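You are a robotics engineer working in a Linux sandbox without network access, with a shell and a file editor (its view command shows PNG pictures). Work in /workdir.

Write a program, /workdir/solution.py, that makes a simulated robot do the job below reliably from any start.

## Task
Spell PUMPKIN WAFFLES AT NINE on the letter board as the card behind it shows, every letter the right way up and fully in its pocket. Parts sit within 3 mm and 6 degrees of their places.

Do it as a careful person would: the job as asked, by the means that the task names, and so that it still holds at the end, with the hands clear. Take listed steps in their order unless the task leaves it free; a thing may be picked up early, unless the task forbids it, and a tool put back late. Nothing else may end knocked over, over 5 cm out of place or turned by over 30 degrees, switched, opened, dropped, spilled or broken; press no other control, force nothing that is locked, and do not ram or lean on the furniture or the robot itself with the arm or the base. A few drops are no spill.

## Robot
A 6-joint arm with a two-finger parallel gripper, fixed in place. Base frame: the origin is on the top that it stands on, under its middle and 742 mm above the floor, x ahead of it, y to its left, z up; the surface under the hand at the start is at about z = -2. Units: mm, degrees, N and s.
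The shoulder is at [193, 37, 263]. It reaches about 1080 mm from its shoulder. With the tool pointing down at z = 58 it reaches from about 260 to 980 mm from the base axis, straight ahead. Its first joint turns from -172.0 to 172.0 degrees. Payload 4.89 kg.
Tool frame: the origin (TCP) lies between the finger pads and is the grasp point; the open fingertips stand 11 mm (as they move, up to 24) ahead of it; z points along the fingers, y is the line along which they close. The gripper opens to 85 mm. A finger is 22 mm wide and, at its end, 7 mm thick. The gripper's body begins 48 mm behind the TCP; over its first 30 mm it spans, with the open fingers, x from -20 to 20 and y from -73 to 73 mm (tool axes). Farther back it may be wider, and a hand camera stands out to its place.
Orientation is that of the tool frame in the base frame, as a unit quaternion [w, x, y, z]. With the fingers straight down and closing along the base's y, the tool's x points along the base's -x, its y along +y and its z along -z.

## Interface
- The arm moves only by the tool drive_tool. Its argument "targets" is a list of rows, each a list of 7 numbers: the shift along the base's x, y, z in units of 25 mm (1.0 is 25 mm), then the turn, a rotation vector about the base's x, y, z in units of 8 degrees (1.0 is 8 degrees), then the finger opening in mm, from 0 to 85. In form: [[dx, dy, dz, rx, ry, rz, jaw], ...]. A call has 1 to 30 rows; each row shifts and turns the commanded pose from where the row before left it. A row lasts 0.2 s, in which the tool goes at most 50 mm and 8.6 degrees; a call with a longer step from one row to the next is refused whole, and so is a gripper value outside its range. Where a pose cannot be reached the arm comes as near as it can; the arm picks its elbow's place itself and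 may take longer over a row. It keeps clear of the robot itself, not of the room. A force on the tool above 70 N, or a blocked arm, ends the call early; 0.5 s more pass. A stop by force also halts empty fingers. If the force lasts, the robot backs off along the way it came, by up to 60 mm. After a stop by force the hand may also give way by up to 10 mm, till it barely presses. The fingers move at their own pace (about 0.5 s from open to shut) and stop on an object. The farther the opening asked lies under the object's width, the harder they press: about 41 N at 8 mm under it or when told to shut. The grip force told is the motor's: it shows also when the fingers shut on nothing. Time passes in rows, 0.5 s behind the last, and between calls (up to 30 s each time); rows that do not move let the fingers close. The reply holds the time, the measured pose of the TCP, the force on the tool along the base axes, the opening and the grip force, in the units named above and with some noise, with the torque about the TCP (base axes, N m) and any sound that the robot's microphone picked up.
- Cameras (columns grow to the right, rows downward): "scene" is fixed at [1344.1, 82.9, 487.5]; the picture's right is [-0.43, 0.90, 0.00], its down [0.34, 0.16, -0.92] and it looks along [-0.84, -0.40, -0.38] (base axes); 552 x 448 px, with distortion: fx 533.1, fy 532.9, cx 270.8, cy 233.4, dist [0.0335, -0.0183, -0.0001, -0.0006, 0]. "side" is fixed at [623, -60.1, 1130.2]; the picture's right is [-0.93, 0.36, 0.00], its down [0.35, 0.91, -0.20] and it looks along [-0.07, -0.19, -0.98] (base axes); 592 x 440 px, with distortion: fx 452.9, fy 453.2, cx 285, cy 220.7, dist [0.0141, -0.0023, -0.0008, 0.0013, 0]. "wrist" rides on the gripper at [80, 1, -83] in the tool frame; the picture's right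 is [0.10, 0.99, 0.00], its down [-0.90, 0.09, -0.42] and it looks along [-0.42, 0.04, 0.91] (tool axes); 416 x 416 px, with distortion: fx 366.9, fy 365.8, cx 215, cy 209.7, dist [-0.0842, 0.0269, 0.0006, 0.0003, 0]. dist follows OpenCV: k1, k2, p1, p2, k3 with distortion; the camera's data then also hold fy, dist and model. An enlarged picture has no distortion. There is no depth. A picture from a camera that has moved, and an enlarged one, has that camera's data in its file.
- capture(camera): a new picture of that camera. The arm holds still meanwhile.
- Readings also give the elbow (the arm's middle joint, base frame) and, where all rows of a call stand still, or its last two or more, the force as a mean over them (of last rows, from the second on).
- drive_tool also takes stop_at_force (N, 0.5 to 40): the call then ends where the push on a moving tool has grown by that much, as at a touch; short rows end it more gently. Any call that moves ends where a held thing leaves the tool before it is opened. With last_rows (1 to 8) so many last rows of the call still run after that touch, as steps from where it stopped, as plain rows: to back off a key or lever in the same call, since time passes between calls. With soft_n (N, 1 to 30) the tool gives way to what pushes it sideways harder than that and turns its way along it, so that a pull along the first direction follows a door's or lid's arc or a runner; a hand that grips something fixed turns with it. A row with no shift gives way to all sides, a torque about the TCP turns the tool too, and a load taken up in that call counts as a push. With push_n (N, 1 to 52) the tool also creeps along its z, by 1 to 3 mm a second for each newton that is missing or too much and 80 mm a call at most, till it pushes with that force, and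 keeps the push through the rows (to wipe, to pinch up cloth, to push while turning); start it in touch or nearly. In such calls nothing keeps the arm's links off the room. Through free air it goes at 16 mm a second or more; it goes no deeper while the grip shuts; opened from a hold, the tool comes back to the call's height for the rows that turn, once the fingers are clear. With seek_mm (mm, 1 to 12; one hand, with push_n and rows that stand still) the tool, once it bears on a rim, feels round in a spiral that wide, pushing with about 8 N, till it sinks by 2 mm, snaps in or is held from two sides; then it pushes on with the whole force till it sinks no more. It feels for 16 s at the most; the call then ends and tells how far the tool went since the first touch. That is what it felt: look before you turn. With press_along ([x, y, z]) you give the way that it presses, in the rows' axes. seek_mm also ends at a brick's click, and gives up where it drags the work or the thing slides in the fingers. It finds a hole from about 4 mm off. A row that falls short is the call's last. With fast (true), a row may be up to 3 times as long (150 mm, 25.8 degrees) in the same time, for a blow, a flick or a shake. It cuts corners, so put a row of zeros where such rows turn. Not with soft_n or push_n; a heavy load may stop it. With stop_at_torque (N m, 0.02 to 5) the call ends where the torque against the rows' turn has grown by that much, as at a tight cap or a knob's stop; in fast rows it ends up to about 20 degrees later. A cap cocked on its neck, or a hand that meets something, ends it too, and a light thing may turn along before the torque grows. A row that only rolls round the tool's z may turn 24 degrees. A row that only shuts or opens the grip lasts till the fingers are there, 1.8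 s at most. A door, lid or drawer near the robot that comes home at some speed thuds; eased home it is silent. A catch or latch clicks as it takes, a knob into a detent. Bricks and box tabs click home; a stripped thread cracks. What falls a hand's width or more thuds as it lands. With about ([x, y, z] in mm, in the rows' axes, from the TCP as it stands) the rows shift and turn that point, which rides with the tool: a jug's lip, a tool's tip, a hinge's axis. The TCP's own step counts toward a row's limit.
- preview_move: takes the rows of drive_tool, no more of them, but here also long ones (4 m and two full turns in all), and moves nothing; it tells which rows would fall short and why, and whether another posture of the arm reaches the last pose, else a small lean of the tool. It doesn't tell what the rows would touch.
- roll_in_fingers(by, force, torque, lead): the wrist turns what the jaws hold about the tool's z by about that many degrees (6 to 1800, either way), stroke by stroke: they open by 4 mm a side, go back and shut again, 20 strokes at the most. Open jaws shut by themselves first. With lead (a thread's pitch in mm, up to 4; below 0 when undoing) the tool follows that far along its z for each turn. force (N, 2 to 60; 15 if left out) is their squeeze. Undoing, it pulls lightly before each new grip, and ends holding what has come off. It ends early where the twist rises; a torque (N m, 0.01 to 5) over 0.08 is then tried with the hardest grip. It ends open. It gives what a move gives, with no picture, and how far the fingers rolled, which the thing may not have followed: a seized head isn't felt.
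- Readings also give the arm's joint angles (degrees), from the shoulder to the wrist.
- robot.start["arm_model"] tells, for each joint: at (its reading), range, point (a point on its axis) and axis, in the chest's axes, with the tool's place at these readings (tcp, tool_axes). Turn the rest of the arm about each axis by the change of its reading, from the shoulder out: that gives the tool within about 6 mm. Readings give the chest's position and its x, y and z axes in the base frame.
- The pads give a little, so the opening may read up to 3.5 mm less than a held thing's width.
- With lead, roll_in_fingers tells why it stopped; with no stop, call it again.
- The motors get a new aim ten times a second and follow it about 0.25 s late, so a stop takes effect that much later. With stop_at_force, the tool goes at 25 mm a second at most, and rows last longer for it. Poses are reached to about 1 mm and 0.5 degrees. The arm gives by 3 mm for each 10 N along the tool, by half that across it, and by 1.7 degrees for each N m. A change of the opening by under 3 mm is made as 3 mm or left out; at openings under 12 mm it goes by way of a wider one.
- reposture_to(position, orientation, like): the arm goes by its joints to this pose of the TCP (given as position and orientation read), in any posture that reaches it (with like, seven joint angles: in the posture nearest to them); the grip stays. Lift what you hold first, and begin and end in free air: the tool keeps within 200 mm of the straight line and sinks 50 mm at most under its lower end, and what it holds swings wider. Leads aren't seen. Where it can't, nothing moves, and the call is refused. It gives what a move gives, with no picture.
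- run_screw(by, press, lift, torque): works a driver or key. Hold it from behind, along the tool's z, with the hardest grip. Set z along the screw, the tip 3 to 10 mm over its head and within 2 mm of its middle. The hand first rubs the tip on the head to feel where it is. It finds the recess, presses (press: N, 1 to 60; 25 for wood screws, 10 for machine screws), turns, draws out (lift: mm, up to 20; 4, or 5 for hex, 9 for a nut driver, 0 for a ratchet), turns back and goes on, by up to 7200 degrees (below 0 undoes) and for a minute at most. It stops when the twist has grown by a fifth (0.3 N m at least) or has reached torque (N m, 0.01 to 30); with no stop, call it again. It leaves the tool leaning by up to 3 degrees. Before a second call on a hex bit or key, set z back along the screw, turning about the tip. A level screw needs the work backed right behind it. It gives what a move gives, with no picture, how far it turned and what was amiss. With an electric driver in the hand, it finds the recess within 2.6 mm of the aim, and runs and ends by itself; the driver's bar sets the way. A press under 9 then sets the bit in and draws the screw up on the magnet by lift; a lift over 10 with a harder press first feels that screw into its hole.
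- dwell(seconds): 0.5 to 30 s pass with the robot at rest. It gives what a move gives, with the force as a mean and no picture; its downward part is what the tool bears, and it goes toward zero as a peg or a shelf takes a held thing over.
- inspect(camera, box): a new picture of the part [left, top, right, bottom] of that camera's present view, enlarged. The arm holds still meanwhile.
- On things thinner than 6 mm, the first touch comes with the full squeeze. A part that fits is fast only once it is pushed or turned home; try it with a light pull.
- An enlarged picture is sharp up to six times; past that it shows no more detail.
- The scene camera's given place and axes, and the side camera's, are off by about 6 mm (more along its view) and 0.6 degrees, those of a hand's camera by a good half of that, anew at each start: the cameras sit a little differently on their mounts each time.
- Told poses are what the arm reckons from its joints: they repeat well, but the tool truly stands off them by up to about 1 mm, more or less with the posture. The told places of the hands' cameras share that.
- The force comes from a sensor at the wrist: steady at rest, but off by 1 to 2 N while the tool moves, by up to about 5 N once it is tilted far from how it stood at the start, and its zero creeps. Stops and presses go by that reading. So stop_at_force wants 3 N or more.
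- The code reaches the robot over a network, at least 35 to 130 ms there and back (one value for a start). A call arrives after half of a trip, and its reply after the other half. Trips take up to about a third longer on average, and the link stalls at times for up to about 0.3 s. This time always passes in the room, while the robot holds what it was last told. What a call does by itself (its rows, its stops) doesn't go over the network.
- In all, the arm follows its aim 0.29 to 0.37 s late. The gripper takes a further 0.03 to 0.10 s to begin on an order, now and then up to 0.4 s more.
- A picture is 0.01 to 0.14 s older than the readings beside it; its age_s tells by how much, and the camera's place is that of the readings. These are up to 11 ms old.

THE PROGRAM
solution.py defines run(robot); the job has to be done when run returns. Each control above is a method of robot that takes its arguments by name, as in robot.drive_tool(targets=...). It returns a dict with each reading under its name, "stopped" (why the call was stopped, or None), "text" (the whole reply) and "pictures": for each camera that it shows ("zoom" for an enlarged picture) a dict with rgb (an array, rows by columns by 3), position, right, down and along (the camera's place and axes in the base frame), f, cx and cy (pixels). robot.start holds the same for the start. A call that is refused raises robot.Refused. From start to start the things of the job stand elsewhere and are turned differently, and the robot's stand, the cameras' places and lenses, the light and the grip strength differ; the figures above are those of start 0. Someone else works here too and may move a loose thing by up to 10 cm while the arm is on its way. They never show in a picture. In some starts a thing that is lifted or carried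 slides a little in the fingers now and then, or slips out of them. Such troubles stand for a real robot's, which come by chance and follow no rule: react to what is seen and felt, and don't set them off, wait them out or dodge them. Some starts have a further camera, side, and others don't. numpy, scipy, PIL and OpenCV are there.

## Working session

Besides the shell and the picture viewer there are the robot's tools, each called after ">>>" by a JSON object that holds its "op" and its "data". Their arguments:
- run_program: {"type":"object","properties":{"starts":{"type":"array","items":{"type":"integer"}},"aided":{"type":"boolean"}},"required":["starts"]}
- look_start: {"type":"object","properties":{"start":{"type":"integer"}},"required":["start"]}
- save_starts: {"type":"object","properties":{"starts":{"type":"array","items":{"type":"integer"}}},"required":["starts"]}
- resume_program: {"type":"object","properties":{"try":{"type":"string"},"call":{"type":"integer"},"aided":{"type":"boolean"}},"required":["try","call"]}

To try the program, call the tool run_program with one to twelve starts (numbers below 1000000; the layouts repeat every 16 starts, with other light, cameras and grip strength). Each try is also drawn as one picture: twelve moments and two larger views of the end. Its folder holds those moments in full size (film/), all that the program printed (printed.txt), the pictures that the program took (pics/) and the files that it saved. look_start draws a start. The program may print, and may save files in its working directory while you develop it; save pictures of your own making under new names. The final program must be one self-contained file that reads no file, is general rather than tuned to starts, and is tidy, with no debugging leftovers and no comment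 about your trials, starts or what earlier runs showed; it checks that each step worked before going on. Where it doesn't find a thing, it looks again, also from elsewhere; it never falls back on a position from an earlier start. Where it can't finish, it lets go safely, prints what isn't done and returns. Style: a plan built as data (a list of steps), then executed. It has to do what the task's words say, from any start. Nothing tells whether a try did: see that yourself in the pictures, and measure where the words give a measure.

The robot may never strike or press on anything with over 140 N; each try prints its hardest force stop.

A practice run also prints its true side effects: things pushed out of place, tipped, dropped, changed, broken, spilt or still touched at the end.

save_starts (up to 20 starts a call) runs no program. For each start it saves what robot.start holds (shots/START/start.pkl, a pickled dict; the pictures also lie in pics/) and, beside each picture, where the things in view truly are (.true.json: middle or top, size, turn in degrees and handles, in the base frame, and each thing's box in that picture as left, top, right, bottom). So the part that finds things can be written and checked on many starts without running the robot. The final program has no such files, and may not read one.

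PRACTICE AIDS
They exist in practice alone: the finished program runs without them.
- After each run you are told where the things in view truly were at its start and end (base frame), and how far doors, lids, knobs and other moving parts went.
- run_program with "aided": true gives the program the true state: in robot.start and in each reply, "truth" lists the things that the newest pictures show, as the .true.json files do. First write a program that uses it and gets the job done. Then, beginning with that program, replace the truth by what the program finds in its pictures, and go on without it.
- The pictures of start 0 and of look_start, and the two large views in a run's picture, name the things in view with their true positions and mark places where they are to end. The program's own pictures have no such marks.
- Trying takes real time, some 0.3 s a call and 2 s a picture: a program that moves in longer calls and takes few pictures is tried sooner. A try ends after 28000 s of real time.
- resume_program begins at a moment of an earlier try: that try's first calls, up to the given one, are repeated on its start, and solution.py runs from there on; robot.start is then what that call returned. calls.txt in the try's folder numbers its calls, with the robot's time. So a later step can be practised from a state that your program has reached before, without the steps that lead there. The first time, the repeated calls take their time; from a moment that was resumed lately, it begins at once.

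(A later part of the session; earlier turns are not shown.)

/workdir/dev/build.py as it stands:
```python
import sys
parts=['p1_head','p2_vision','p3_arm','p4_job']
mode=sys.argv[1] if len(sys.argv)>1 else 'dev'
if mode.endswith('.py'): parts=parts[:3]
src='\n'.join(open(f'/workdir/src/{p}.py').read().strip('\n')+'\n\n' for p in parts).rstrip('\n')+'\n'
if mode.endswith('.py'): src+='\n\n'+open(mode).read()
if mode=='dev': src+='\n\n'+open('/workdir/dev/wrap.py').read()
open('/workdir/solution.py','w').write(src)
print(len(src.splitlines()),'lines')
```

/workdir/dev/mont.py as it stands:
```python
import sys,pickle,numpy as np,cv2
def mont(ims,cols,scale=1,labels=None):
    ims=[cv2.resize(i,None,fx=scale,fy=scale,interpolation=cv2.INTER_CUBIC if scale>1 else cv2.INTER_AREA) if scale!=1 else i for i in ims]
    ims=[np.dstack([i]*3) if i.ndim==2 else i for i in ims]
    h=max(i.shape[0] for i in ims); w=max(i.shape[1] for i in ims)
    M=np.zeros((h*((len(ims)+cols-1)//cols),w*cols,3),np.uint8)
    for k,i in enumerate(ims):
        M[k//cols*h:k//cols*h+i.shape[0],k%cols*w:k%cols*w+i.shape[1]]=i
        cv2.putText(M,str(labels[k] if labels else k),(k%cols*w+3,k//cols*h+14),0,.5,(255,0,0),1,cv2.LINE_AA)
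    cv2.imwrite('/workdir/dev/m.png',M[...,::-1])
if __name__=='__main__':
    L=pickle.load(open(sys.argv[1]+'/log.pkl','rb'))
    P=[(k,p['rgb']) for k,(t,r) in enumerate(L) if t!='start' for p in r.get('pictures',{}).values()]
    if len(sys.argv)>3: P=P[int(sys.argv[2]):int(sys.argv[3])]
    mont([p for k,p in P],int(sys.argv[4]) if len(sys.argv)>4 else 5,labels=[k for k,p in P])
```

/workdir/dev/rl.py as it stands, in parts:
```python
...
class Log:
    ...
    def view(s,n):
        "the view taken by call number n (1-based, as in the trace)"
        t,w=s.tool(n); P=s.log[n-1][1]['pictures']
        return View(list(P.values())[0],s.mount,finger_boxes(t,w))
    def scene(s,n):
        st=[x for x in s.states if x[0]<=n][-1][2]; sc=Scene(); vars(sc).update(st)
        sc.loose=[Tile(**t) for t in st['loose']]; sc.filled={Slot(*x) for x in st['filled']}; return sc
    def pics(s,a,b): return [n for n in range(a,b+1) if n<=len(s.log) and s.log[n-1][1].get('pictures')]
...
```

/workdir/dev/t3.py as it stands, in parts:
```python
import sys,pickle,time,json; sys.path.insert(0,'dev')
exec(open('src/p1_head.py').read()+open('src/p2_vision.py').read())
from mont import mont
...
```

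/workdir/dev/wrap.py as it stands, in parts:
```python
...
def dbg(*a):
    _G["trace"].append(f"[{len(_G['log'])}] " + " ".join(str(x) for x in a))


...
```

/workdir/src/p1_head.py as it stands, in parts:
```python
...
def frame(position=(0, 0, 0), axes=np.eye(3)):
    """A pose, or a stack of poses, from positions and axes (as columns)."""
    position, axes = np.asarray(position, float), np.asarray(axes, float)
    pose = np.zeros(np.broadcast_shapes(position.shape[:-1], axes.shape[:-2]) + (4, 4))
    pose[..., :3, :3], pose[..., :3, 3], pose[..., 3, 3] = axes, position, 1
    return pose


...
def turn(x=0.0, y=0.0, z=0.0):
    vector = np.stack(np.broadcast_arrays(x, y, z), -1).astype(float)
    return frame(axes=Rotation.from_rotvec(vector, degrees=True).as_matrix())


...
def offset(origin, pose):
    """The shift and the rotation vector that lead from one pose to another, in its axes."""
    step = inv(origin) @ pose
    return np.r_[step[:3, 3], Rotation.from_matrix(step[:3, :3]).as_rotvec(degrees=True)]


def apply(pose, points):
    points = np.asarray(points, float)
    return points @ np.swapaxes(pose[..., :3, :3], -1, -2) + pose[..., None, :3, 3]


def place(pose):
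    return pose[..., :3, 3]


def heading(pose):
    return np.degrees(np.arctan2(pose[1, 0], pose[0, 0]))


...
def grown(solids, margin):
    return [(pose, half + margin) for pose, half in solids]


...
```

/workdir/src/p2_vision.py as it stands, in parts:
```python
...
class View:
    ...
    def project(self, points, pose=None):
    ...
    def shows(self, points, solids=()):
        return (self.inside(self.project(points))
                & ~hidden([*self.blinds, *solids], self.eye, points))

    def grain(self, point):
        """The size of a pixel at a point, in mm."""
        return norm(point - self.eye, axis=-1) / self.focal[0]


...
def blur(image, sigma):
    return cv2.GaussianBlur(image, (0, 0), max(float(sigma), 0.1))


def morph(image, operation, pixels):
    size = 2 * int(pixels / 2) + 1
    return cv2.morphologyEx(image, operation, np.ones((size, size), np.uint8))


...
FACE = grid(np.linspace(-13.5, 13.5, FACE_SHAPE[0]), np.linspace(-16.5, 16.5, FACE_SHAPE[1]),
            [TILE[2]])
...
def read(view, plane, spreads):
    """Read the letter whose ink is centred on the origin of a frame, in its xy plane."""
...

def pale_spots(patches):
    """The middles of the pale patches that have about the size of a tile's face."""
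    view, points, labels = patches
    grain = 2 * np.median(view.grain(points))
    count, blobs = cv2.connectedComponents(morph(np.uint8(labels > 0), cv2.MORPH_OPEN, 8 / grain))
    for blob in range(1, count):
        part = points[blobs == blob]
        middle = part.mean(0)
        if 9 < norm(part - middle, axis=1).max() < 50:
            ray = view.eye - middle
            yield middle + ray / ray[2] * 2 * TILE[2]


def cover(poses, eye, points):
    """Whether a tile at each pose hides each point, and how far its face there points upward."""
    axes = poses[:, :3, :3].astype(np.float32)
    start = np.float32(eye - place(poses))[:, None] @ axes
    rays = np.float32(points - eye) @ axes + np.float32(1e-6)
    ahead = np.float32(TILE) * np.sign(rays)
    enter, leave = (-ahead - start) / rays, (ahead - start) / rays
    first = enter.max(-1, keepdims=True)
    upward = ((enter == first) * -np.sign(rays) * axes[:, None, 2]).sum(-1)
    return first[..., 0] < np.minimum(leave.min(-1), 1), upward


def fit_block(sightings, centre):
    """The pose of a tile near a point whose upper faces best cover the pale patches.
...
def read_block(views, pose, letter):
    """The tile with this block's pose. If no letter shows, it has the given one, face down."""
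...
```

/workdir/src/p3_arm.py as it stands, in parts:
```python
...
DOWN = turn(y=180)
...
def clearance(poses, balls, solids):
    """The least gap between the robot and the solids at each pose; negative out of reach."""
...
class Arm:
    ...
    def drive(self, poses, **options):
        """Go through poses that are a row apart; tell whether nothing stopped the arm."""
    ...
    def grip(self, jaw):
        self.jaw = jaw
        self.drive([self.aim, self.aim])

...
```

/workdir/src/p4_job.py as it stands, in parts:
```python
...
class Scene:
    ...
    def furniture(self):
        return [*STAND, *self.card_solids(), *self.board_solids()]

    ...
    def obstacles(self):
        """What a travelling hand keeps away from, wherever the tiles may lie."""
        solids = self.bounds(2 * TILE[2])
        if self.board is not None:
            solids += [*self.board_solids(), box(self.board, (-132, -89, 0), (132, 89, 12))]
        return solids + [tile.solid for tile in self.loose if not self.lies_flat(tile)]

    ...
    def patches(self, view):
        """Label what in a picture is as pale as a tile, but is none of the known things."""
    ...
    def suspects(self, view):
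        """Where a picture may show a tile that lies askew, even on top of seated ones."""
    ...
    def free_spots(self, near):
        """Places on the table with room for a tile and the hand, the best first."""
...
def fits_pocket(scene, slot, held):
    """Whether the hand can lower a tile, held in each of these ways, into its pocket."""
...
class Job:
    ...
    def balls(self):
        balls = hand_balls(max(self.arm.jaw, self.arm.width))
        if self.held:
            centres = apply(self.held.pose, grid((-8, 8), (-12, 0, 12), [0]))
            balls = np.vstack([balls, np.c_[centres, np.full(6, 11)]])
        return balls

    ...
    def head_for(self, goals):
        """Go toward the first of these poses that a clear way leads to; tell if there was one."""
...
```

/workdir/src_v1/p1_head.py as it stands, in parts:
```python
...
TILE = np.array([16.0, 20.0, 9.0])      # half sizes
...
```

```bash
            raise Setback(f"the {letter} slipped out of the fingers")
        return arrived

    def follow(self, corners, step, **options):
        """Go in straight lines from corner to corner."""
        legs = zip([self.arm.aim, *corners], corners)
        return self.drive(np.concatenate([line(a, b, step) for a, b in legs]), **options)

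    def head_for(self, goals):
        """Go toward the first of these poses that a clear way leads to; tell if there was one."""
        balls, solids = self.balls(), self.scene.obstacles()
        for goal in goals[:8]:
            way = route(self.arm.aim, goal, self.hub, balls, solids)
            if way is not None:
                if not self.drive(way):
                    raise Setback(f"the arm was stopped: {self.arm.stopped}")
                return True
        return False

    def travel(self, goal):
        if not self.head_for([goal]):
            raise Setback("there is no clear way")
        if norm(offset(goal, self.arm.pose)) > 6:
            raise Setback("the arm fell short")

    def viewpoints(self, target, reach, pitches, rolls=(0,)):
        """Clear tool poses from which the camera looks at a point from that far away."""
        yaw, pitch, roll = grid(np.arange(0, 360, 30), pitches, rolls).T
        sight = apply(self.arm.camera, [(0, -0.08 * reach, reach)])[0]
        poses = frame(target) @ turn(z=yaw) @ DOWN @ turn(roll, pitch) @ shift(*-sight)
        return poses[clearance(poses, hand_balls(85), self.scene.obstacles()) > 25]

    def look_from(self, poses):
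        """Take a picture from the first of these poses that the arm can get to."""
        if not self.held:
            self.arm.jaw = 85.0
        if not self.head_for(poses):
            raise Setback("there is no place to look from")
        return self.arm.look()

    def look_at(self, target, reach, pitches=(0, 25)):
        poses = self.viewpoints(target, reach, pitches)
        return self.look_from(poses[np.argsort(self.arm.effort(poses))])

    # -------------------------------------------------------------- getting to know the table

    def overviews(self):
        """Pictures that may show the board: from the fixed cameras, then from all round."""
        for name in ("scene", "side"):
            if name in self.robot.start["pictures"]:
                yield View(self.robot.capture(camera=name)["pictures"][name])
        high = posture(self.arm.pose[None])
        for spin in (-135, -45, 45, 135):
            high[0, 2:] = 400, 0, 0, spin
            yield self.look_from(posed(high))
        yield View(self.robot.capture(camera="scene")["pictures"]["scene"])

    def find_board(self):
        scene = self.scene
        spots = grid(np.arange(100, 900, 25), np.arange(-800, 800, 25), np.arange(0, 360, 15))
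        spots = spots[np.abs(norm(spots[:, :2] - SHOULDER[:2], axis=1) - 570) < 300]
        for overview in self.overviews():
            guess, score = locate(overview, board_pattern(), scene.level, spots)
            if score > 0.7:
                view = self.look_at(place(guess), 400, [0])
                best = max((scene.spot_board(view, guess @ turn(z=angle), 70)
                            for angle in (0, 180)), key=lambda result: result.support)
                if best.support > 0.7:
                    scene.board = best.pose
                    self.hub = frame(place(best.pose)) @ DOWN
                    return
        raise Setback("the board is not to be seen")

    def look_across(self, facing, angle, height):
        """Look out from over the board, at an angle to the y axis of a frame."""
        over = shift(*place(self.scene.board)[:2], self.scene.level + height)
        return self.look_from([over @ turn(z=heading(facing) + angle + 90 + slack) @ shift(x=-30)
                               @ DOWN @ turn(y=-25) for slack in (0, 12, -12, 24, -24)])

    def find_card(self):
        scene = self.scene
        angle, side, back = grid(heading(scene.board) + np.arange(-72, 73, 6),
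                                 np.arange(-180, 181, 12), np.arange(200, 420, 10)).T
        poses = frame(place(scene.board)) @ turn(z=angle) @ shift(side, back)
        spots = np.c_[place(poses)[:, :2], angle]
        for angle, height in ((0, 310), (35, 310), (-35, 310), (65, 350), (-65, 350), (0, 380)):
            view = self.look_across(scene.board, angle, height)
            pose, score = locate(view, card_pattern(), scene.level, spots)
            if score > 0.62 and view.shows(place(pose)[None])[0]:
                scene.card = pose
                return
        raise Setback("the card is not to be seen behind the board")

    def find_wall(self):
        """Find the wall behind the card; if it doesn't show, keep in front of the card's back."""
        scene, views = self.scene, []
        for angles in ((-35, 35), (-55, 55)):
            views += [self.look_across(scene.card, angle, 310) for angle in angles]
            wall, score = locate_wall(views, scene.level, scene.card, scene.furniture())
            if score > 0.04:
                scene.wall = wall
                return
        scene.wall = upright(scene.card, scene.level) @ shift(y=100)

    def calibrate_camera(self):
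        """Measure the camera's mount and the table's height on views of the board."""
        scene, arm, sightings = self.scene, self.arm, []
        side = np.sign(posture(arm.pose[None])[0, 5]) or 1
        for spin, pitch, roll, reach in ((150, 25, 0, 330), (105, 0, 22, 280), (60, -15, 0, 330),
                                         (15, 30, 0, 240), (-30, 5, -22, 330), (-75, -12, 0, 260),
                                         (-120, 30, 15, 330), (-160, 0, -18, 240)):
            poses = self.viewpoints(place(scene.board), reach, [pitch], [roll])
            if len(poses):
                view = self.look_from(poses[np.argsort(abs(posture(poses)[:, 5] - side * spin))])
                result = scene.spot_board(view, scene.board, 30)
                if result.support > 0.6:
                    result = scene.fit_board(view, result.pose, scene.rims(), FREE, (1.5, 1))
                    sightings.append((view, result.traces))
        if len(sightings) < 5:
            raise Setback("too few pictures show the board")
        board, mount, error = calibrate(sightings, scene.board, arm.mount)
        if error > 0.6:
            raise Setback("the pictures of the board don't agree")
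        scene.board, scene.level, arm.mount = board, board[2, 3] - BOARD_HEIGHT, mount
        scene.ground += list(apply(board, np.c_[rectangle(BOARD), np.zeros(4)])[:, :2])

    def refind_board(self):
        """Find the board again after it has been moved."""
        scene = self.scene
        for reach in (420, 480, 380):
            view = self.look_at(place(scene.board), reach)
            result = scene.spot_board(view, scene.board, 130, self.load())
            if result.support > 0.6:
                pose = upright(result.pose, scene.board[2, 3])
                scene.board = pose @ inv(upright(scene.board, scene.board[2, 3])) @ scene.board
                scene.board = scene.fit_board(view, scene.board, joined(FRAME_EDGE, scene.rims()),
                                              LEVEL, (3, 1.5), self.load()).pose
                return
        raise Setback("the board is not to be seen")

    # -------------------------------------------------------------- finding tiles

    def covered(self, pose, cells, grain):
        """Which cells the camera shows well, with the tool at a pose."""
        view, camera = self.arm.view, pose @ self.arm.camera
        rays = cells - place(camera)
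        good = (view.inside(view.project(cells, camera), 22 / grain)
                & (norm(rays, axis=1) < grain * view.focal[0]) & (unit(rays)[:, 2] < -0.62))
        solids = grown(finger_boxes(pose, 85), 5) + grown(self.scene.furniture(), 3)
        good[good] = ~hidden(solids, place(camera), cells[good])
        return good

    def sweep(self, centre, grain):
        """Pictures that cover the table and the board with that grain, outward from a point."""
        cells = np.vstack([self.scene.table_cells(), self.scene.board_cells()])
        reach = 0.74 * grain * self.arm.view.focal[0]
        while len(cells):
            index = (norm(cells - centre, axis=1)
                     + 0.3 * norm(cells - place(self.arm.pose), axis=1)).argmin()
            near = cells[norm(cells - cells[index], axis=1) < 190 * grain]
            poses = np.concatenate([self.viewpoints(target, reach, (-15, 0, 25, 45))
                                    for target in (cells[index], near.mean(0))])
            shown = np.array([self.covered(pose, cells, grain) for pose in poses], bool)
            shown = shown.reshape(len(poses), len(cells))
            worth = shown.sum(1) * shown[:, index] / (1 + self.arm.effort(poses) / 60)
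            self.arm.jaw = 85.0
            done = norm(cells - cells[index], axis=1) < 45
            if self.head_for(poses[np.argsort(-worth)[:np.count_nonzero(worth)]]):
                done = self.covered(self.arm.pose, cells, grain)
                done[index] = True
                yield self.arm.look()
            cells = cells[~done]

    def examine(self, point, letter):
        """Look at a point from all round, and note the tile there, however it lies."""
        scene, views = self.scene, []
        poses = self.viewpoints(point, 240, (-12, 0, 25, 45, 60), (-20, 0, 20))
        eyes = place(poses @ self.arm.camera)
        blocked = [hidden(scene.furniture(), eye, point[None])[0] for eye in eyes]
        poses, bearings = poses[np.logical_not(blocked)], unit(eyes - point)[np.logical_not(blocked)]
        novelty = np.ones(len(poses))
        for _ in range(4):
            merit = novelty - self.arm.effort(poses) / 100 - np.abs(bearings[:, 2] - 0.8)
            views.append(self.look_from(poses[np.argsort(-merit)]))
            novelty = np.minimum(novelty, norm(bearings - unit(views[-1].eye - point), axis=1))
            known = list(scene.loose)
            scene.note(views[-1])
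            for tile in scene.loose:
                if tile not in known and norm(place(tile.pose) - point) < 30:
                    return tile
            if len(views) == 1 and all(norm(spot - point) > 50 for spot in scene.suspects(views[0])):
                return None
        pose, fill = fit_block([scene.patches(view) for view in views], point)
        if fill < 0.55:
            return None
        tile = read_block(views, pose, letter)
        homes = [slot for slot in LETTERED if scene.sits_in(slot, tile)]
        if homes:
            scene.filled.update(homes)
            return None
        scene.loose.append(tile)
        return tile

    def search(self, letters, centre):
        """Look outward from a point, and ever closer, until the tiles with these letters show."""
        scene = self.scene
        for grain in (1.45, 1.0):
            views, examined = self.sweep(centre, grain), []
            while scene.lacking(letters):
                view = next(views, None)
                if view is None:
                    break
                scene.note(view)
                if grain > 1 and len(scene.lacking(letters)) != 1:
                    continue
                for spot in sorted(scene.suspects(view), key=lambda spot: norm(spot - centre)):
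                    if scene.lacking(letters) and all(norm(spot - old) > 25 for old in examined):
                        examined.append(spot)
                        self.examine(spot, min(scene.lacking(letters)))
        scene.unfound += scene.lacking(letters)

    def find_tiles(self):
        self.search("".join(TEXT), place(self.scene.board))

    # -------------------------------------------------------------- handling tiles

    def approach(self, slot):
        """Bring the hand over a tile for the slot, and give that tile and the way to grasp it."""
        scene, arm = self.scene, self.arm
        centre, viewed = place(arm.pose), None
        for _ in range(10):
            self.search(slot.letter, centre)
            if slot in scene.filled:
                return None, None
            options = [(tile, best_grasp(scene, arm, tile, slot, self.failed))
                       for tile in scene.loose if tile.letter == slot.letter]
            if not options:
                raise Setback("its tile is not found")
            tile, grasp = min(options, key=lambda option: option[1].cost - (option[0] is viewed)
                              - 200 * (not scene.lies_flat(option[0])))
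            centre = place(tile.pose)
            if not scene.lies_flat(tile) and tile is not viewed:
                scene.loose.remove(tile)
                viewed = self.examine(centre, tile.letter)
                continue
            if grasp.pose is None:
                raise Setback("its tile can't be reached")
            back, arm.jaw = way_out(grasp.pose, grasp.up)[1], grasp.jaw
            if tile is viewed and norm(offset(back, arm.pose).reshape(2, 3), axis=1).max() < 16:
                return tile, grasp
            self.failed.append(grasp.pose)
            self.travel(back)
            self.failed.pop()
            if not scene.lies_flat(tile):
                return tile, grasp
            tile.grain = np.inf
            scene.note(arm.look())
            viewed = tile
            if tile.grain == np.inf:
                scene.loose = [other for other in scene.loose if other is not tile]
                if scene.lacking(tile.letter):
                    self.examine(centre, tile.letter)
        raise Setback("its tile is not where it was seen")

    def take(self, tile, grasp):
        """Pinch a tile and lift it."""
        arm = self.arm
        lifted, back = way_out(grasp.pose, grasp.up)
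        self.follow([back, lifted], 14)
        if self.follow([grasp.pose], 5, stop_at_force=7):
            arm.grip(grasp.width - 14)
            if -4 < arm.width - grasp.width < 8:
                squared = arm.width < grasp.width + 1.2
                pose = grasp.pose @ grasp.held if squared else tile.pose
                self.scene.loose.remove(tile)
                self.held = replace(tile, pose=inv(arm.pose) @ pose)
                self.follow([lifted, back], 12)
                return
            arm.grip(grasp.jaw)
        self.failed.append(grasp.pose)
        self.follow([lifted, back], 14)
        raise Setback("the fingers did not get hold of its tile")

    def measure_held(self, view):
        """Measure how the tile sits in the fingers, where it may have slid and turned."""
        held, tool = self.held, self.arm.pose
        if (view.eye - place(tool @ held.pose)) @ (tool @ held.pose)[:3, 2] < 20:
            return False
        spreads = np.r_[5, 5, 5, 0.1 + 3 * np.abs(held.pose[1, :3])]
        seen = fit_tile(view, held.letter, tool @ held.pose, spreads, (2, 1.2, 0.7, 0.7))
        if seen.score < 0.95:
            x, z, angle = grid(np.arange(-14, 14.1, 2), np.arange(-6, 12.1, 2),
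                               np.arange(-48, 49, 8)).T
            trials = (tool @ shift(x, 0, z) @ frame(place(held.pose)) @ turn(y=angle)
                      @ frame(axes=held.pose[:3, :3]))
            image = blur(view.grey, 0.9 / view.grain(place(tool)))
            scores = likeness(sample(image, view.project(apply(trials, FACE))),
                              FONT[held.letter].soft)
            fits = [fit_tile(view, held.letter, trials[i], spreads, (3, 2, 1.2, 0.7, 0.7))
                    for i in np.argsort(-scores)[:5]]
            seen = max([seen, *fits], key=lambda tile: tile.score)
        if seen.score > LEGIBLE:
            ray = place(inv(tool) @ seen.pose) - place(self.arm.camera)
            held.pose = frame(ray / ray[2] * np.median(self.depth_errors)) @ inv(tool) @ seen.pose
        return seen.score > LEGIBLE

    def let_go(self, gap):
        self.held = None
        self.arm.grip(self.arm.width + gap)

    def laying_at(self, spot):
        """The tool's pose that lays the held tile on a spot, its letter as far up as it can be."""
        scene, arm = self.scene, self.arm
        tools, upward, clear = layings(self.held.pose[None], arm.width)
        tool = tools[0, (upward + 5 * clear - 0.1 * tools[..., 2, 2]).argmax()]
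        poses = shift(*spot, scene.level) @ turn(z=np.arange(0, 360, 20)) @ tool
        middle = np.r_[spot, scene.level + TILE[2]]
        solids = scene.surroundings(middle)
        room = room_for(shift(z=3) @ poses, (0, 0, 1), arm.width, arm.width + 14, solids, solids)
        poses = poses[room > 2]
        if len(poses) and all(distance(solid, middle) > 30 for solid in scene.tiles()):
            return poses[arm.effort(poses).argmin()]
        return None

    def set_down(self):
        """Lay the held tile on a free spot, after a look at that spot."""
        scene, arm = self.scene, self.arm
        viewed = []
        for _ in range(6):
            spots = [*viewed, *scene.free_spots(place(arm.pose))]
            spot, goal = next(((spot, goal) for spot in spots
                               if (goal := self.laying_at(spot)) is not None), (None, None))
            if goal is None:
                break
            lifted, back = way_out(goal)
            if viewed and arm.effort(back[None])[0] < 1.5:
                self.follow([back, lifted], 12)
                self.follow([shift(z=-8) @ goal], 3, stop_at_force=4)
                scene.loose.append(replace(self.held, pose=goal @ self.held.pose, grain=np.inf))
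                self.let_go(14)
                self.follow(way_out(arm.aim), 14)
                return
            self.travel(back)
            view = arm.look()
            self.measure_held(view)
            scene.note(view, grown(self.load(), 3))
            viewed = [spot]
        raise Setback("there is no free spot for the tile")

    def insert(self, slot):
        """Lower the held tile into its pocket and let go; tell whether that could be done."""
        scene, arm = self.scene, self.arm

        def fits():
            return (self.held.letter == slot.letter and arm.width < 2 * TILE[1] + 1.2
                    and fits_pocket(scene, slot, self.held.pose[None])[0])

        def over(height, aside=(0, 0)):
            return scene.board @ seat(slot) @ shift(*aside, height) @ inv(self.held.pose)

        for tries in INSERTION_TRIES:
            if not fits():
                return False
            self.travel(over(HOVER))
            view = arm.look()
            if not (self.measure_held(view) and fits()):
                return False
            if not scene.track_board(view, scene.rims(), self.load()):
                self.refind_board()
                continue
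            self.follow([over(HOVER - 25), over(26)], 14)
            gauging = len(self.depth_errors) < 4
            for aside in tries:
                if self.follow([over(POCKET_DEPTH + 3, aside)], 4, stop_at_force=6):
                    self.follow([over(-4 if gauging else 0.4, aside)], 2, stop_at_force=6)
                height = offset(scene.board @ seat(slot), arm.pose @ self.held.pose)[2]
                if height < POCKET_DEPTH / 2:
                    if gauging:
                        self.depth_errors.append(np.median(self.depth_errors) + height)
                    back = over(HOVER)
                    self.let_go(9)
                    self.follow([arm.aim @ shift(z=-15), back], 14)
                    return True
                if height > POCKET_DEPTH + 2:
                    break
                self.follow([over(POCKET_DEPTH + 4, aside)], 4)
            self.follow([arm.aim @ shift(z=-12), over(HOVER)], 12)
        return False

    def confirm(self, slot, view):
        """Book a slot as filled or open, by a picture and, if that leaves doubt, by a second."""
        scene = self.scene
        scene.filled.add(slot)
        if not scene.shows_seated(view, slot):
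            view = self.look_at(place(scene.board @ seat(slot)), 220)
            if not scene.shows_seated(view, slot):
                scene.filled.remove(slot)

    def fill(self, slot):
        """Put a tile with the slot's letter into its pocket."""
        for _ in range(8):
            if slot in self.scene.filled:
                return
            if not self.held:
                tile, grasp = self.approach(slot)
                if tile is None:
                    return
                self.take(tile, grasp)
            if self.insert(slot):
                self.confirm(slot, self.arm.look())
            else:
                self.set_down()
        if slot not in self.scene.filled:
            raise Setback("the tile would not go into its pocket")

    def check_board(self):
        """See that every tile that was put in still sits in its pocket."""
        scene = self.scene
        if self.held:
            self.set_down()
        for side, columns in ((-1, range(4)), (1, range(4, 7))):
            view = self.look_at(apply(scene.board, [(60 * side, 0, 0)])[0], 290, [25])
            if not scene.track_board(view, joined(FRAME_EDGE, scene.rims())):
                self.refind_board()
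            for slot in [slot for slot in scene.filled if slot.column in columns]:
                self.confirm(slot, view)
        scene.unfound.clear()

    def withdraw(self):
        """Lay down what is still held, and take the hand up and away."""
        if self.held:
            self.set_down()
        over = shift(z=250) @ self.hub @ turn(z=np.arange(0, 360, 30))
        if not self.head_for(over[np.argsort(self.arm.effort(over))]):
            raise Setback("there is no clear way")


# ------------------------------------------------------------------ the plan

Step = namedtuple("Step", "name action arguments")
PREPARATION = [
    Step("find the board", Job.find_board, ()),
    Step("find the card", Job.find_card, ()),
    Step("find the wall", Job.find_wall, ()),
    Step("calibrate the hand camera", Job.calibrate_camera, ()),
    Step("measure the card", Job.find_card, ()),
    Step("measure the wall", Job.find_wall, ()),
    Step("find the tiles", Job.find_tiles, ()),
]
SPELLING = [Step(f"put {slot.letter} in row {slot.row + 1}, pocket {slot.column + 1}",
                 Job.fill, (slot,)) for slot in LETTERED]
CHECK = Step("check the board", Job.check_board, ())
FINISH = Step("clear the hand", Job.withdraw, ())
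ROUNDS, TRIES = 3, 3


def carry_out(job, step):
    """Do a step, trying again after a setback; tell whether it worked."""
    for _ in range(TRIES):
        try:
            step.action(job, *step.arguments)
            return True
        except (Setback, job.robot.Refused) as setback:
            print(f"Setback in '{step.name}': {setback}")
    return False


def run(robot):
    job = Job(robot)
    undone = [*SPELLING, CHECK]
    if all(carry_out(job, step) for step in PREPARATION):
        for _ in range(ROUNDS):
            for step in undone[:-1]:
                carry_out(job, step)
            checked = carry_out(job, CHECK)
            undone = [step for step in SPELLING if step.arguments[0] not in job.scene.filled]
            if checked and not undone:
                break
            undone.append(CHECK)
    if not carry_out(job, FINISH):
        undone.append(FINISH)
    print("Not done: " + "; ".join(step.name for step in undone) if undone else "Done.")
EOF
python3 - <<'EOF'
p='/workdir/dev/wrap.py'; s=open(p).read()
a=s.index('_watch(Job, "is_seated"'); b=s.index('for _n in (')
s=s[:a]+'''_watch(Scene, "shows_seated", lambda r, b, sc, v, s: (lambda t: f"{r} {s.letter} {t.score:.2f} {offset(sc.board @ seat(s), t.pose)}")(fit_tile(v, s.letter, sc.board @ seat(s), (2,) * 6, (2, 1.2, .7, .7))))
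_watch(Scene, "suspects", lambda r, *a: np.array(r).round().tolist())
_watch(globals(), "fit_block", lambda r, b, *a: f"{place(r[0])} up {r[0][2, :3]} heading {heading(r[0]):.0f} fill {r[1]:.2f}")
_watch(Job, "examine", lambda r, b, j, p, l: f"{p} -> " + (f"{r.letter} {place(r.pose)} up {r.pose[2, :3]} heading {heading(r.pose):.0f} score {r.score:.2f}" if r else "None"))
'''+s[b:]
s=s.replace("def carry_out(job, step, tries):","def carry_out(job, step):").replace("_co(job, step, tries)","_co(job, step)")
s=s.replace('''            dbg("== STEP"''','''            dbg("== STEP"''')
open(p,'w').write(s)
p='/workdir/dev/sm.py'; s=open(p).read()
s=s.replace("is_seated True","shows_seated True").replace("low=vec(r'touch.*\\n.*lowered \\[(.*?)\\]')","low=vec(r'touch.*\\n.*lowered \\[(.*?)\\]')").replace("RAISED|False|","RAISED|False|examine|")
open(p,'w').write(s)
p='/workdir/dev/t16.py'; s=open(p).read(); s=s.replace("sl[0])","sl[0],[])").replace("g.cost>9","g.cost>13"); open(p,'w').write(s)
EOF
cd dev; time python3 t16.py 9 10_1 10_2 10_3 11_4 11_5 11_6 11_7 11_8 11_9
```

```text
9 22 []
10_1 22 []
10_2 22 ['A[546. 144.] 13', 'N[222. 102.] 13']
10_3 22 ['L[ 842. -502.] 18', 'F[1069. -265.] 25']
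11_4 22 ['F[ 213. -197.] 19', 'F[ 459. -947.] 14']
11_5 22 ['F[ 179. -112.] 16']
11_6 22 ['M[1018. -307.] 14']
11_7 22 []
11_8 22 ['I[ 870. -546.] 13']
11_9 22 ['P[185.  68.] 14', 'E[ 892. -585.] 14']
real	0m16.980s
user	0m16.739s
sys	0m0.308s
```

```bash
cd /workdir/dev && cat > t19.py <<'EOF'
from rl import *
for run in '10_1 10_2 10_3 11_4 11_5 11_6 11_7 11_8 11_9'.split():
    L=Log(run); n0=[x[0] for x in L.states if x[1].startswith('find the tiles')][0]; n1=[x[0] for x in L.states if x[1].startswith('put P')][0]; sc=L.scene(n1)
    V=[L.view(n) for n in L.pics(n0+1,n1)][:6]; allt=list(sc.loose); t0=time.time()
    fp=[len(sc.suspects(v)) for v in V]; dt=(time.time()-t0)/len(V); hit=tot=0
    sc.loose=[]
    for v in V:
        S=np.array(sc.suspects(v)).reshape(-1,3)
        for t in allt:
            if v.shows(apply(t.pose,FACE),grown(sc.furniture(),3)).all() and v.grain(place(t.pose))<1.45: tot+=1; hit+=bool(len(S)) and norm(S-place(t.pose),axis=1).min()<22
    W=[L.view(n) for n in L.pics(11,n1)]
    vis=lambda t:[v for v in W if v.shows(apply(t.pose,FACE*1.5),grown(sc.furniture(),3)).all() and v.grain(place(t.pose))<1.3]
    t=max(allt,key=lambda t:len(vis(t))); sc.loose=[x for x in allt if x is not t]; vs=vis(t)[:4]; t0=time.time()
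    p,f=fit_block([sc.patches(v) for v in vs],place(t.pose)+(6,-5,9)); r=read_block(vs,p,'?')
    print(run,'false',fp,'%.2fs'%dt,'hits',hit,tot,'| block',len(vs),'%.1fs'%(time.time()-t0),place(p)-place(t.pose),p[2,:3],'%.1f'%((heading(p)-heading(t.pose)+90)%180-90),'%.2f'%f,r.letter,t.letter,offset(t.pose,r.pose))
EOF
python3 t19.py
```

```text
10_1 false [4, 3, 1, 1, 0, 3] 0.14s hits 26 27 | block 2 1.5s [ 1.03 -1.86  0.89] [-0.04 -0.07  1.  ] 0.1 0.57 I I [  -1.      1.89    0.24    1.15    5.45 -174.75]
10_2 false [0, 1, 1, 1, 1, 1] 0.14s hits 24 24 | block 2 1.4s [-1.32 -0.32 -2.77] [ 0.06 -0.01  1.  ] -0.1 0.62 N N [-0.1  -1.71 -3.54  0.19  1.55  0.25]
10_3 false [1, 0, 1, 1, 0, 2] 0.14s hits 21 22 | block 4 2.6s [-0.7   0.06 -0.12] [-0.01  0.02  1.  ] 0.4 0.71 A A [-0.06  0.23 -1.3   1.35  0.28 -0.08]
11_4 false [1, 0, 2, 1, 1, 1] 0.13s hits 23 25 | block 4 2.6s [ 0.64 -0.18 -1.34] [-0.03  0.02  1.  ] -1.5 0.77 E E [ 1.17  0.67 -2.61 -0.09 -3.22 -0.83]
11_5 false [3, 0, 1, 1, 1, 2] 0.13s hits 21 23 | block 4 2.6s [0.48 0.43 2.16] [-0.05  0.1   0.99] -0.5 0.77 A A [ 0.44  1.2   1.54 -4.66 -1.65 -0.21]
11_6 false [0, 2, 0, 0, 0, 0] 0.14s hits 20 24 | block 4 2.6s [ 1.97 -1.67  0.86] [ 0.04 -0.04  1.  ] -1.8 0.74 A A [0.5  1.53 0.24 1.82 1.17 0.06]
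11_7 false [2, 0, 0, 0, 1, 0] 0.14s hits 16 19 | block 2 1.3s [ 1.72 -0.48 -3.69] [-0.12 -0.25  0.96] -0.7 0.65 K K [ -0.81  -4.36  -3.6  -15.79   4.83   0.77]
11_8 false [2, 1, 3, 0, 2, 1] 0.13s hits 21 27 | block 3 2.0s [-1.78 -3.05 -1.15] [-0.09  0.03  1.  ] -0.1 0.72 U U [-1.8   0.53 -2.2   1.46  5.22  0.17]
11_9 false [1, 0, 2, 1, 0, 1] 0.13s hits 21 25 | block 4 2.7s [-0.09  0.21 -0.88] [-0.01 -0.07  1.  ] -1.3 0.70 K K [-1.8  -0.89 -1.52  1.64 -0.65 -0.7 ]
```

```bash
cd /workdir/dev && cat > t20.py <<'EOF'
from rl import *
ims=[]
for run,k in (('10_1',0),('10_1',1),('11_5',0),('11_8',2),('11_7',0),('11_6',1),('11_9',2),('11_4',2)):
    L=Log(run); n0=[x[0] for x in L.states if x[1].startswith('find the tiles')][0]; n1=[x[0] for x in L.states if x[1].startswith('put P')][0]; sc=L.scene(n1)
    v=L.view(L.pics(n0+1,n1)[k]); allt=sc.loose; S=np.array(sc.suspects(v)).reshape(-1,3); sc.loose=[]
    P=sc.patches(v); im=v.rgb.astype(np.uint8).copy(); lab=cv2.resize(P.labels.astype(np.float32),(416,416),interpolation=cv2.INTER_NEAREST)
    im[lab>0]=im[lab>0]*np.array([.3,1,1]); im[lab==0]//=3
    for p in v.project(S): cv2.circle(im,tuple(p.round().astype(int)),14,(255,0,0),2)
    for p in v.project(np.array(sc.suspects(v)).reshape(-1,3)): cv2.circle(im,tuple(p.round().astype(int)),3,(0,0,255),2)
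    ims.append(im)
mont(ims,4,.95)
EOF
python3 t20.py
```

```text
(no output)
```

View /workdir/dev/m.png

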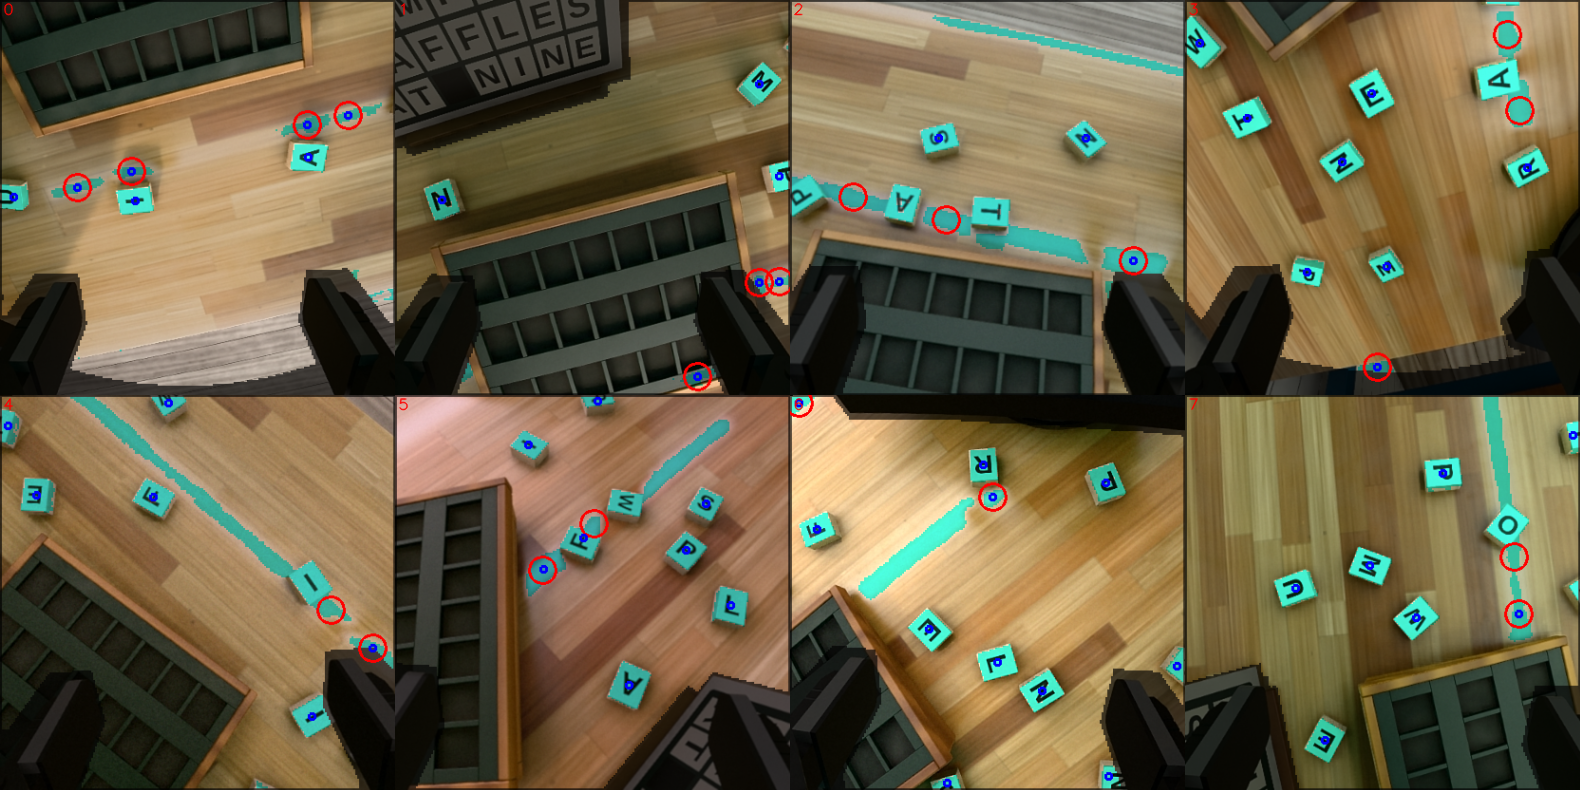

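```bash
cd /workdir && python3 - <<'EOF'
p='src/p2_vision.py'; s=open(p).read()
a=s.index('def pale_spots('); b=s.index('def cover(')
s=s[:a]+'''def pale_spots(patches):
    """The middles of pale patches with the size of a tile's face and, unlike glare, sharp edges."""
    view, points, labels = patches
    grain = 2 * np.median(view.grain(points))
    steps = morph(blur(view.blue, 0.7), cv2.MORPH_GRADIENT, 5)[::2, ::2]
    count, blobs = cv2.connectedComponents(morph(np.uint8(labels > 0), cv2.MORPH_OPEN, 8 / grain))
    for blob in range(1, count):
        rim = morph(np.uint8(blobs == blob), cv2.MORPH_GRADIENT, 3) > 0
        part = points[blobs == blob]
        middle = part.mean(0)
        if 9 < norm(part - middle, axis=1).max() < 60 and np.median(steps[rim]) > 38:
            ray = view.eye - middle
            yield middle + ray / ray[2] * 2 * TILE[2]


'''+s[b:]
open(p,'w').write(s)
EOF
cd dev; python3 t19.py | cut -d'|' -f1
cat > sabotage.py <<'EOF'
# ---- practice only: provoke fallen tiles
import os
_ins = Job.insert
_done = set()
def _plan(job):
    rng = np.random.default_rng(int(abs(job.scene.board[0, 3] * 1000)))
    return dict(zip(SAB_SLOTS, rng.permutation(SAB_KINDS))), rng
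def _insert(job, slot):
    plan, rng = _plan(job); i = LETTERED.index(slot); sc, arm = job.scene, job.arm
    rng = np.random.default_rng(int(abs(job.scene.board[0, 3] * 1000)) + i)
    if i in plan and i not in _done and fits_pocket(sc, slot, job.held.pose[None])[0]:
        _done.add(i); kind = plan[i]
        if kind == "board": p = apply(sc.board, [(rng.uniform(-120, 120), rng.uniform(-90, 10), 70)])[0]; tilt = 0
        if kind == "row": p = apply(sc.board, [(rng.uniform(-114, -50), rng.uniform(50, 85), 70)])[0]; tilt = 0
        if kind == "edge": p = apply(sc.board, [(rng.choice([-1, 1]) * rng.uniform(148, 162), rng.uniform(-90, 60), 60)])[0]; tilt = 0
        if kind == "front": p = apply(sc.board, [(rng.uniform(-120, 120), rng.uniform(-128, -112), 60)])[0]; tilt = 0
        if kind == "tilt": p = np.r_[sc.free_spots(place(sc.board))[0], sc.level + 75]; tilt = 58
        if kind == "tiltboard": p = apply(sc.board, [(rng.uniform(-100, 100), rng.uniform(-70, 0), 75)])[0]; tilt = 55
        poses = frame(p) @ turn(z=rng.uniform(0, 360, 30)) @ DOWN @ turn(y=tilt * rng.choice([-1, 1]))
        job.head_for(poses[clearance(poses, job.balls(), sc.obstacles()) > 5])
        dbg("SABOTAGE", kind, slot, p)
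        jaw = arm.jaw; arm.grip(60); arm.jaw = jaw; job.drive([arm.aim] * 3)
    return _ins(job, slot)
Job.insert = _insert
EOF
python3 - <<'EOF'
p='/workdir/dev/build.py'; s=open(p).read()
s=s.replace("if mode=='dev': src+='\\n\\n'+open('/workdir/dev/wrap.py').read()","if mode in('dev','sab'): src+='\\n\\n'+open('/workdir/dev/wrap.py').read()\nif mode=='sab': src+='\\n\\nSAB_SLOTS=[3,4,5,7,9,11,13,15]\\nSAB_KINDS=%r\\n'%(sys.argv[2:] or 'board board row edge front tilt tilt tiltboard'.split())+open('/workdir/dev/sabotage.py').read()")
open(p,'w').write(s)
EOF
cd ..; python3 dev/build.py sab
```

```text
10_1 false [0, 1, 0, 0, 0, 3] 0.14s hits 26 27 
10_2 false [0, 0, 0, 0, 0, 0] 0.14s hits 24 24 
10_3 false [0, 0, 0, 0, 0, 0] 0.14s hits 21 22 
11_4 false [0, 0, 0, 0, 0, 0] 0.14s hits 23 25 
11_5 false [0, 0, 0, 0, 1, 0] 0.13s hits 21 23 
11_6 false [0, 0, 0, 0, 0, 0] 0.13s hits 20 24 
11_7 false [0, 0, 0, 0, 0, 0] 0.14s hits 16 19 
11_8 false [0, 1, 0, 0, 1, 0] 0.14s hits 21 27 
11_9 false [0, 0, 1, 1, 0, 1] 0.13s hits 21 25 
1823 lines
```

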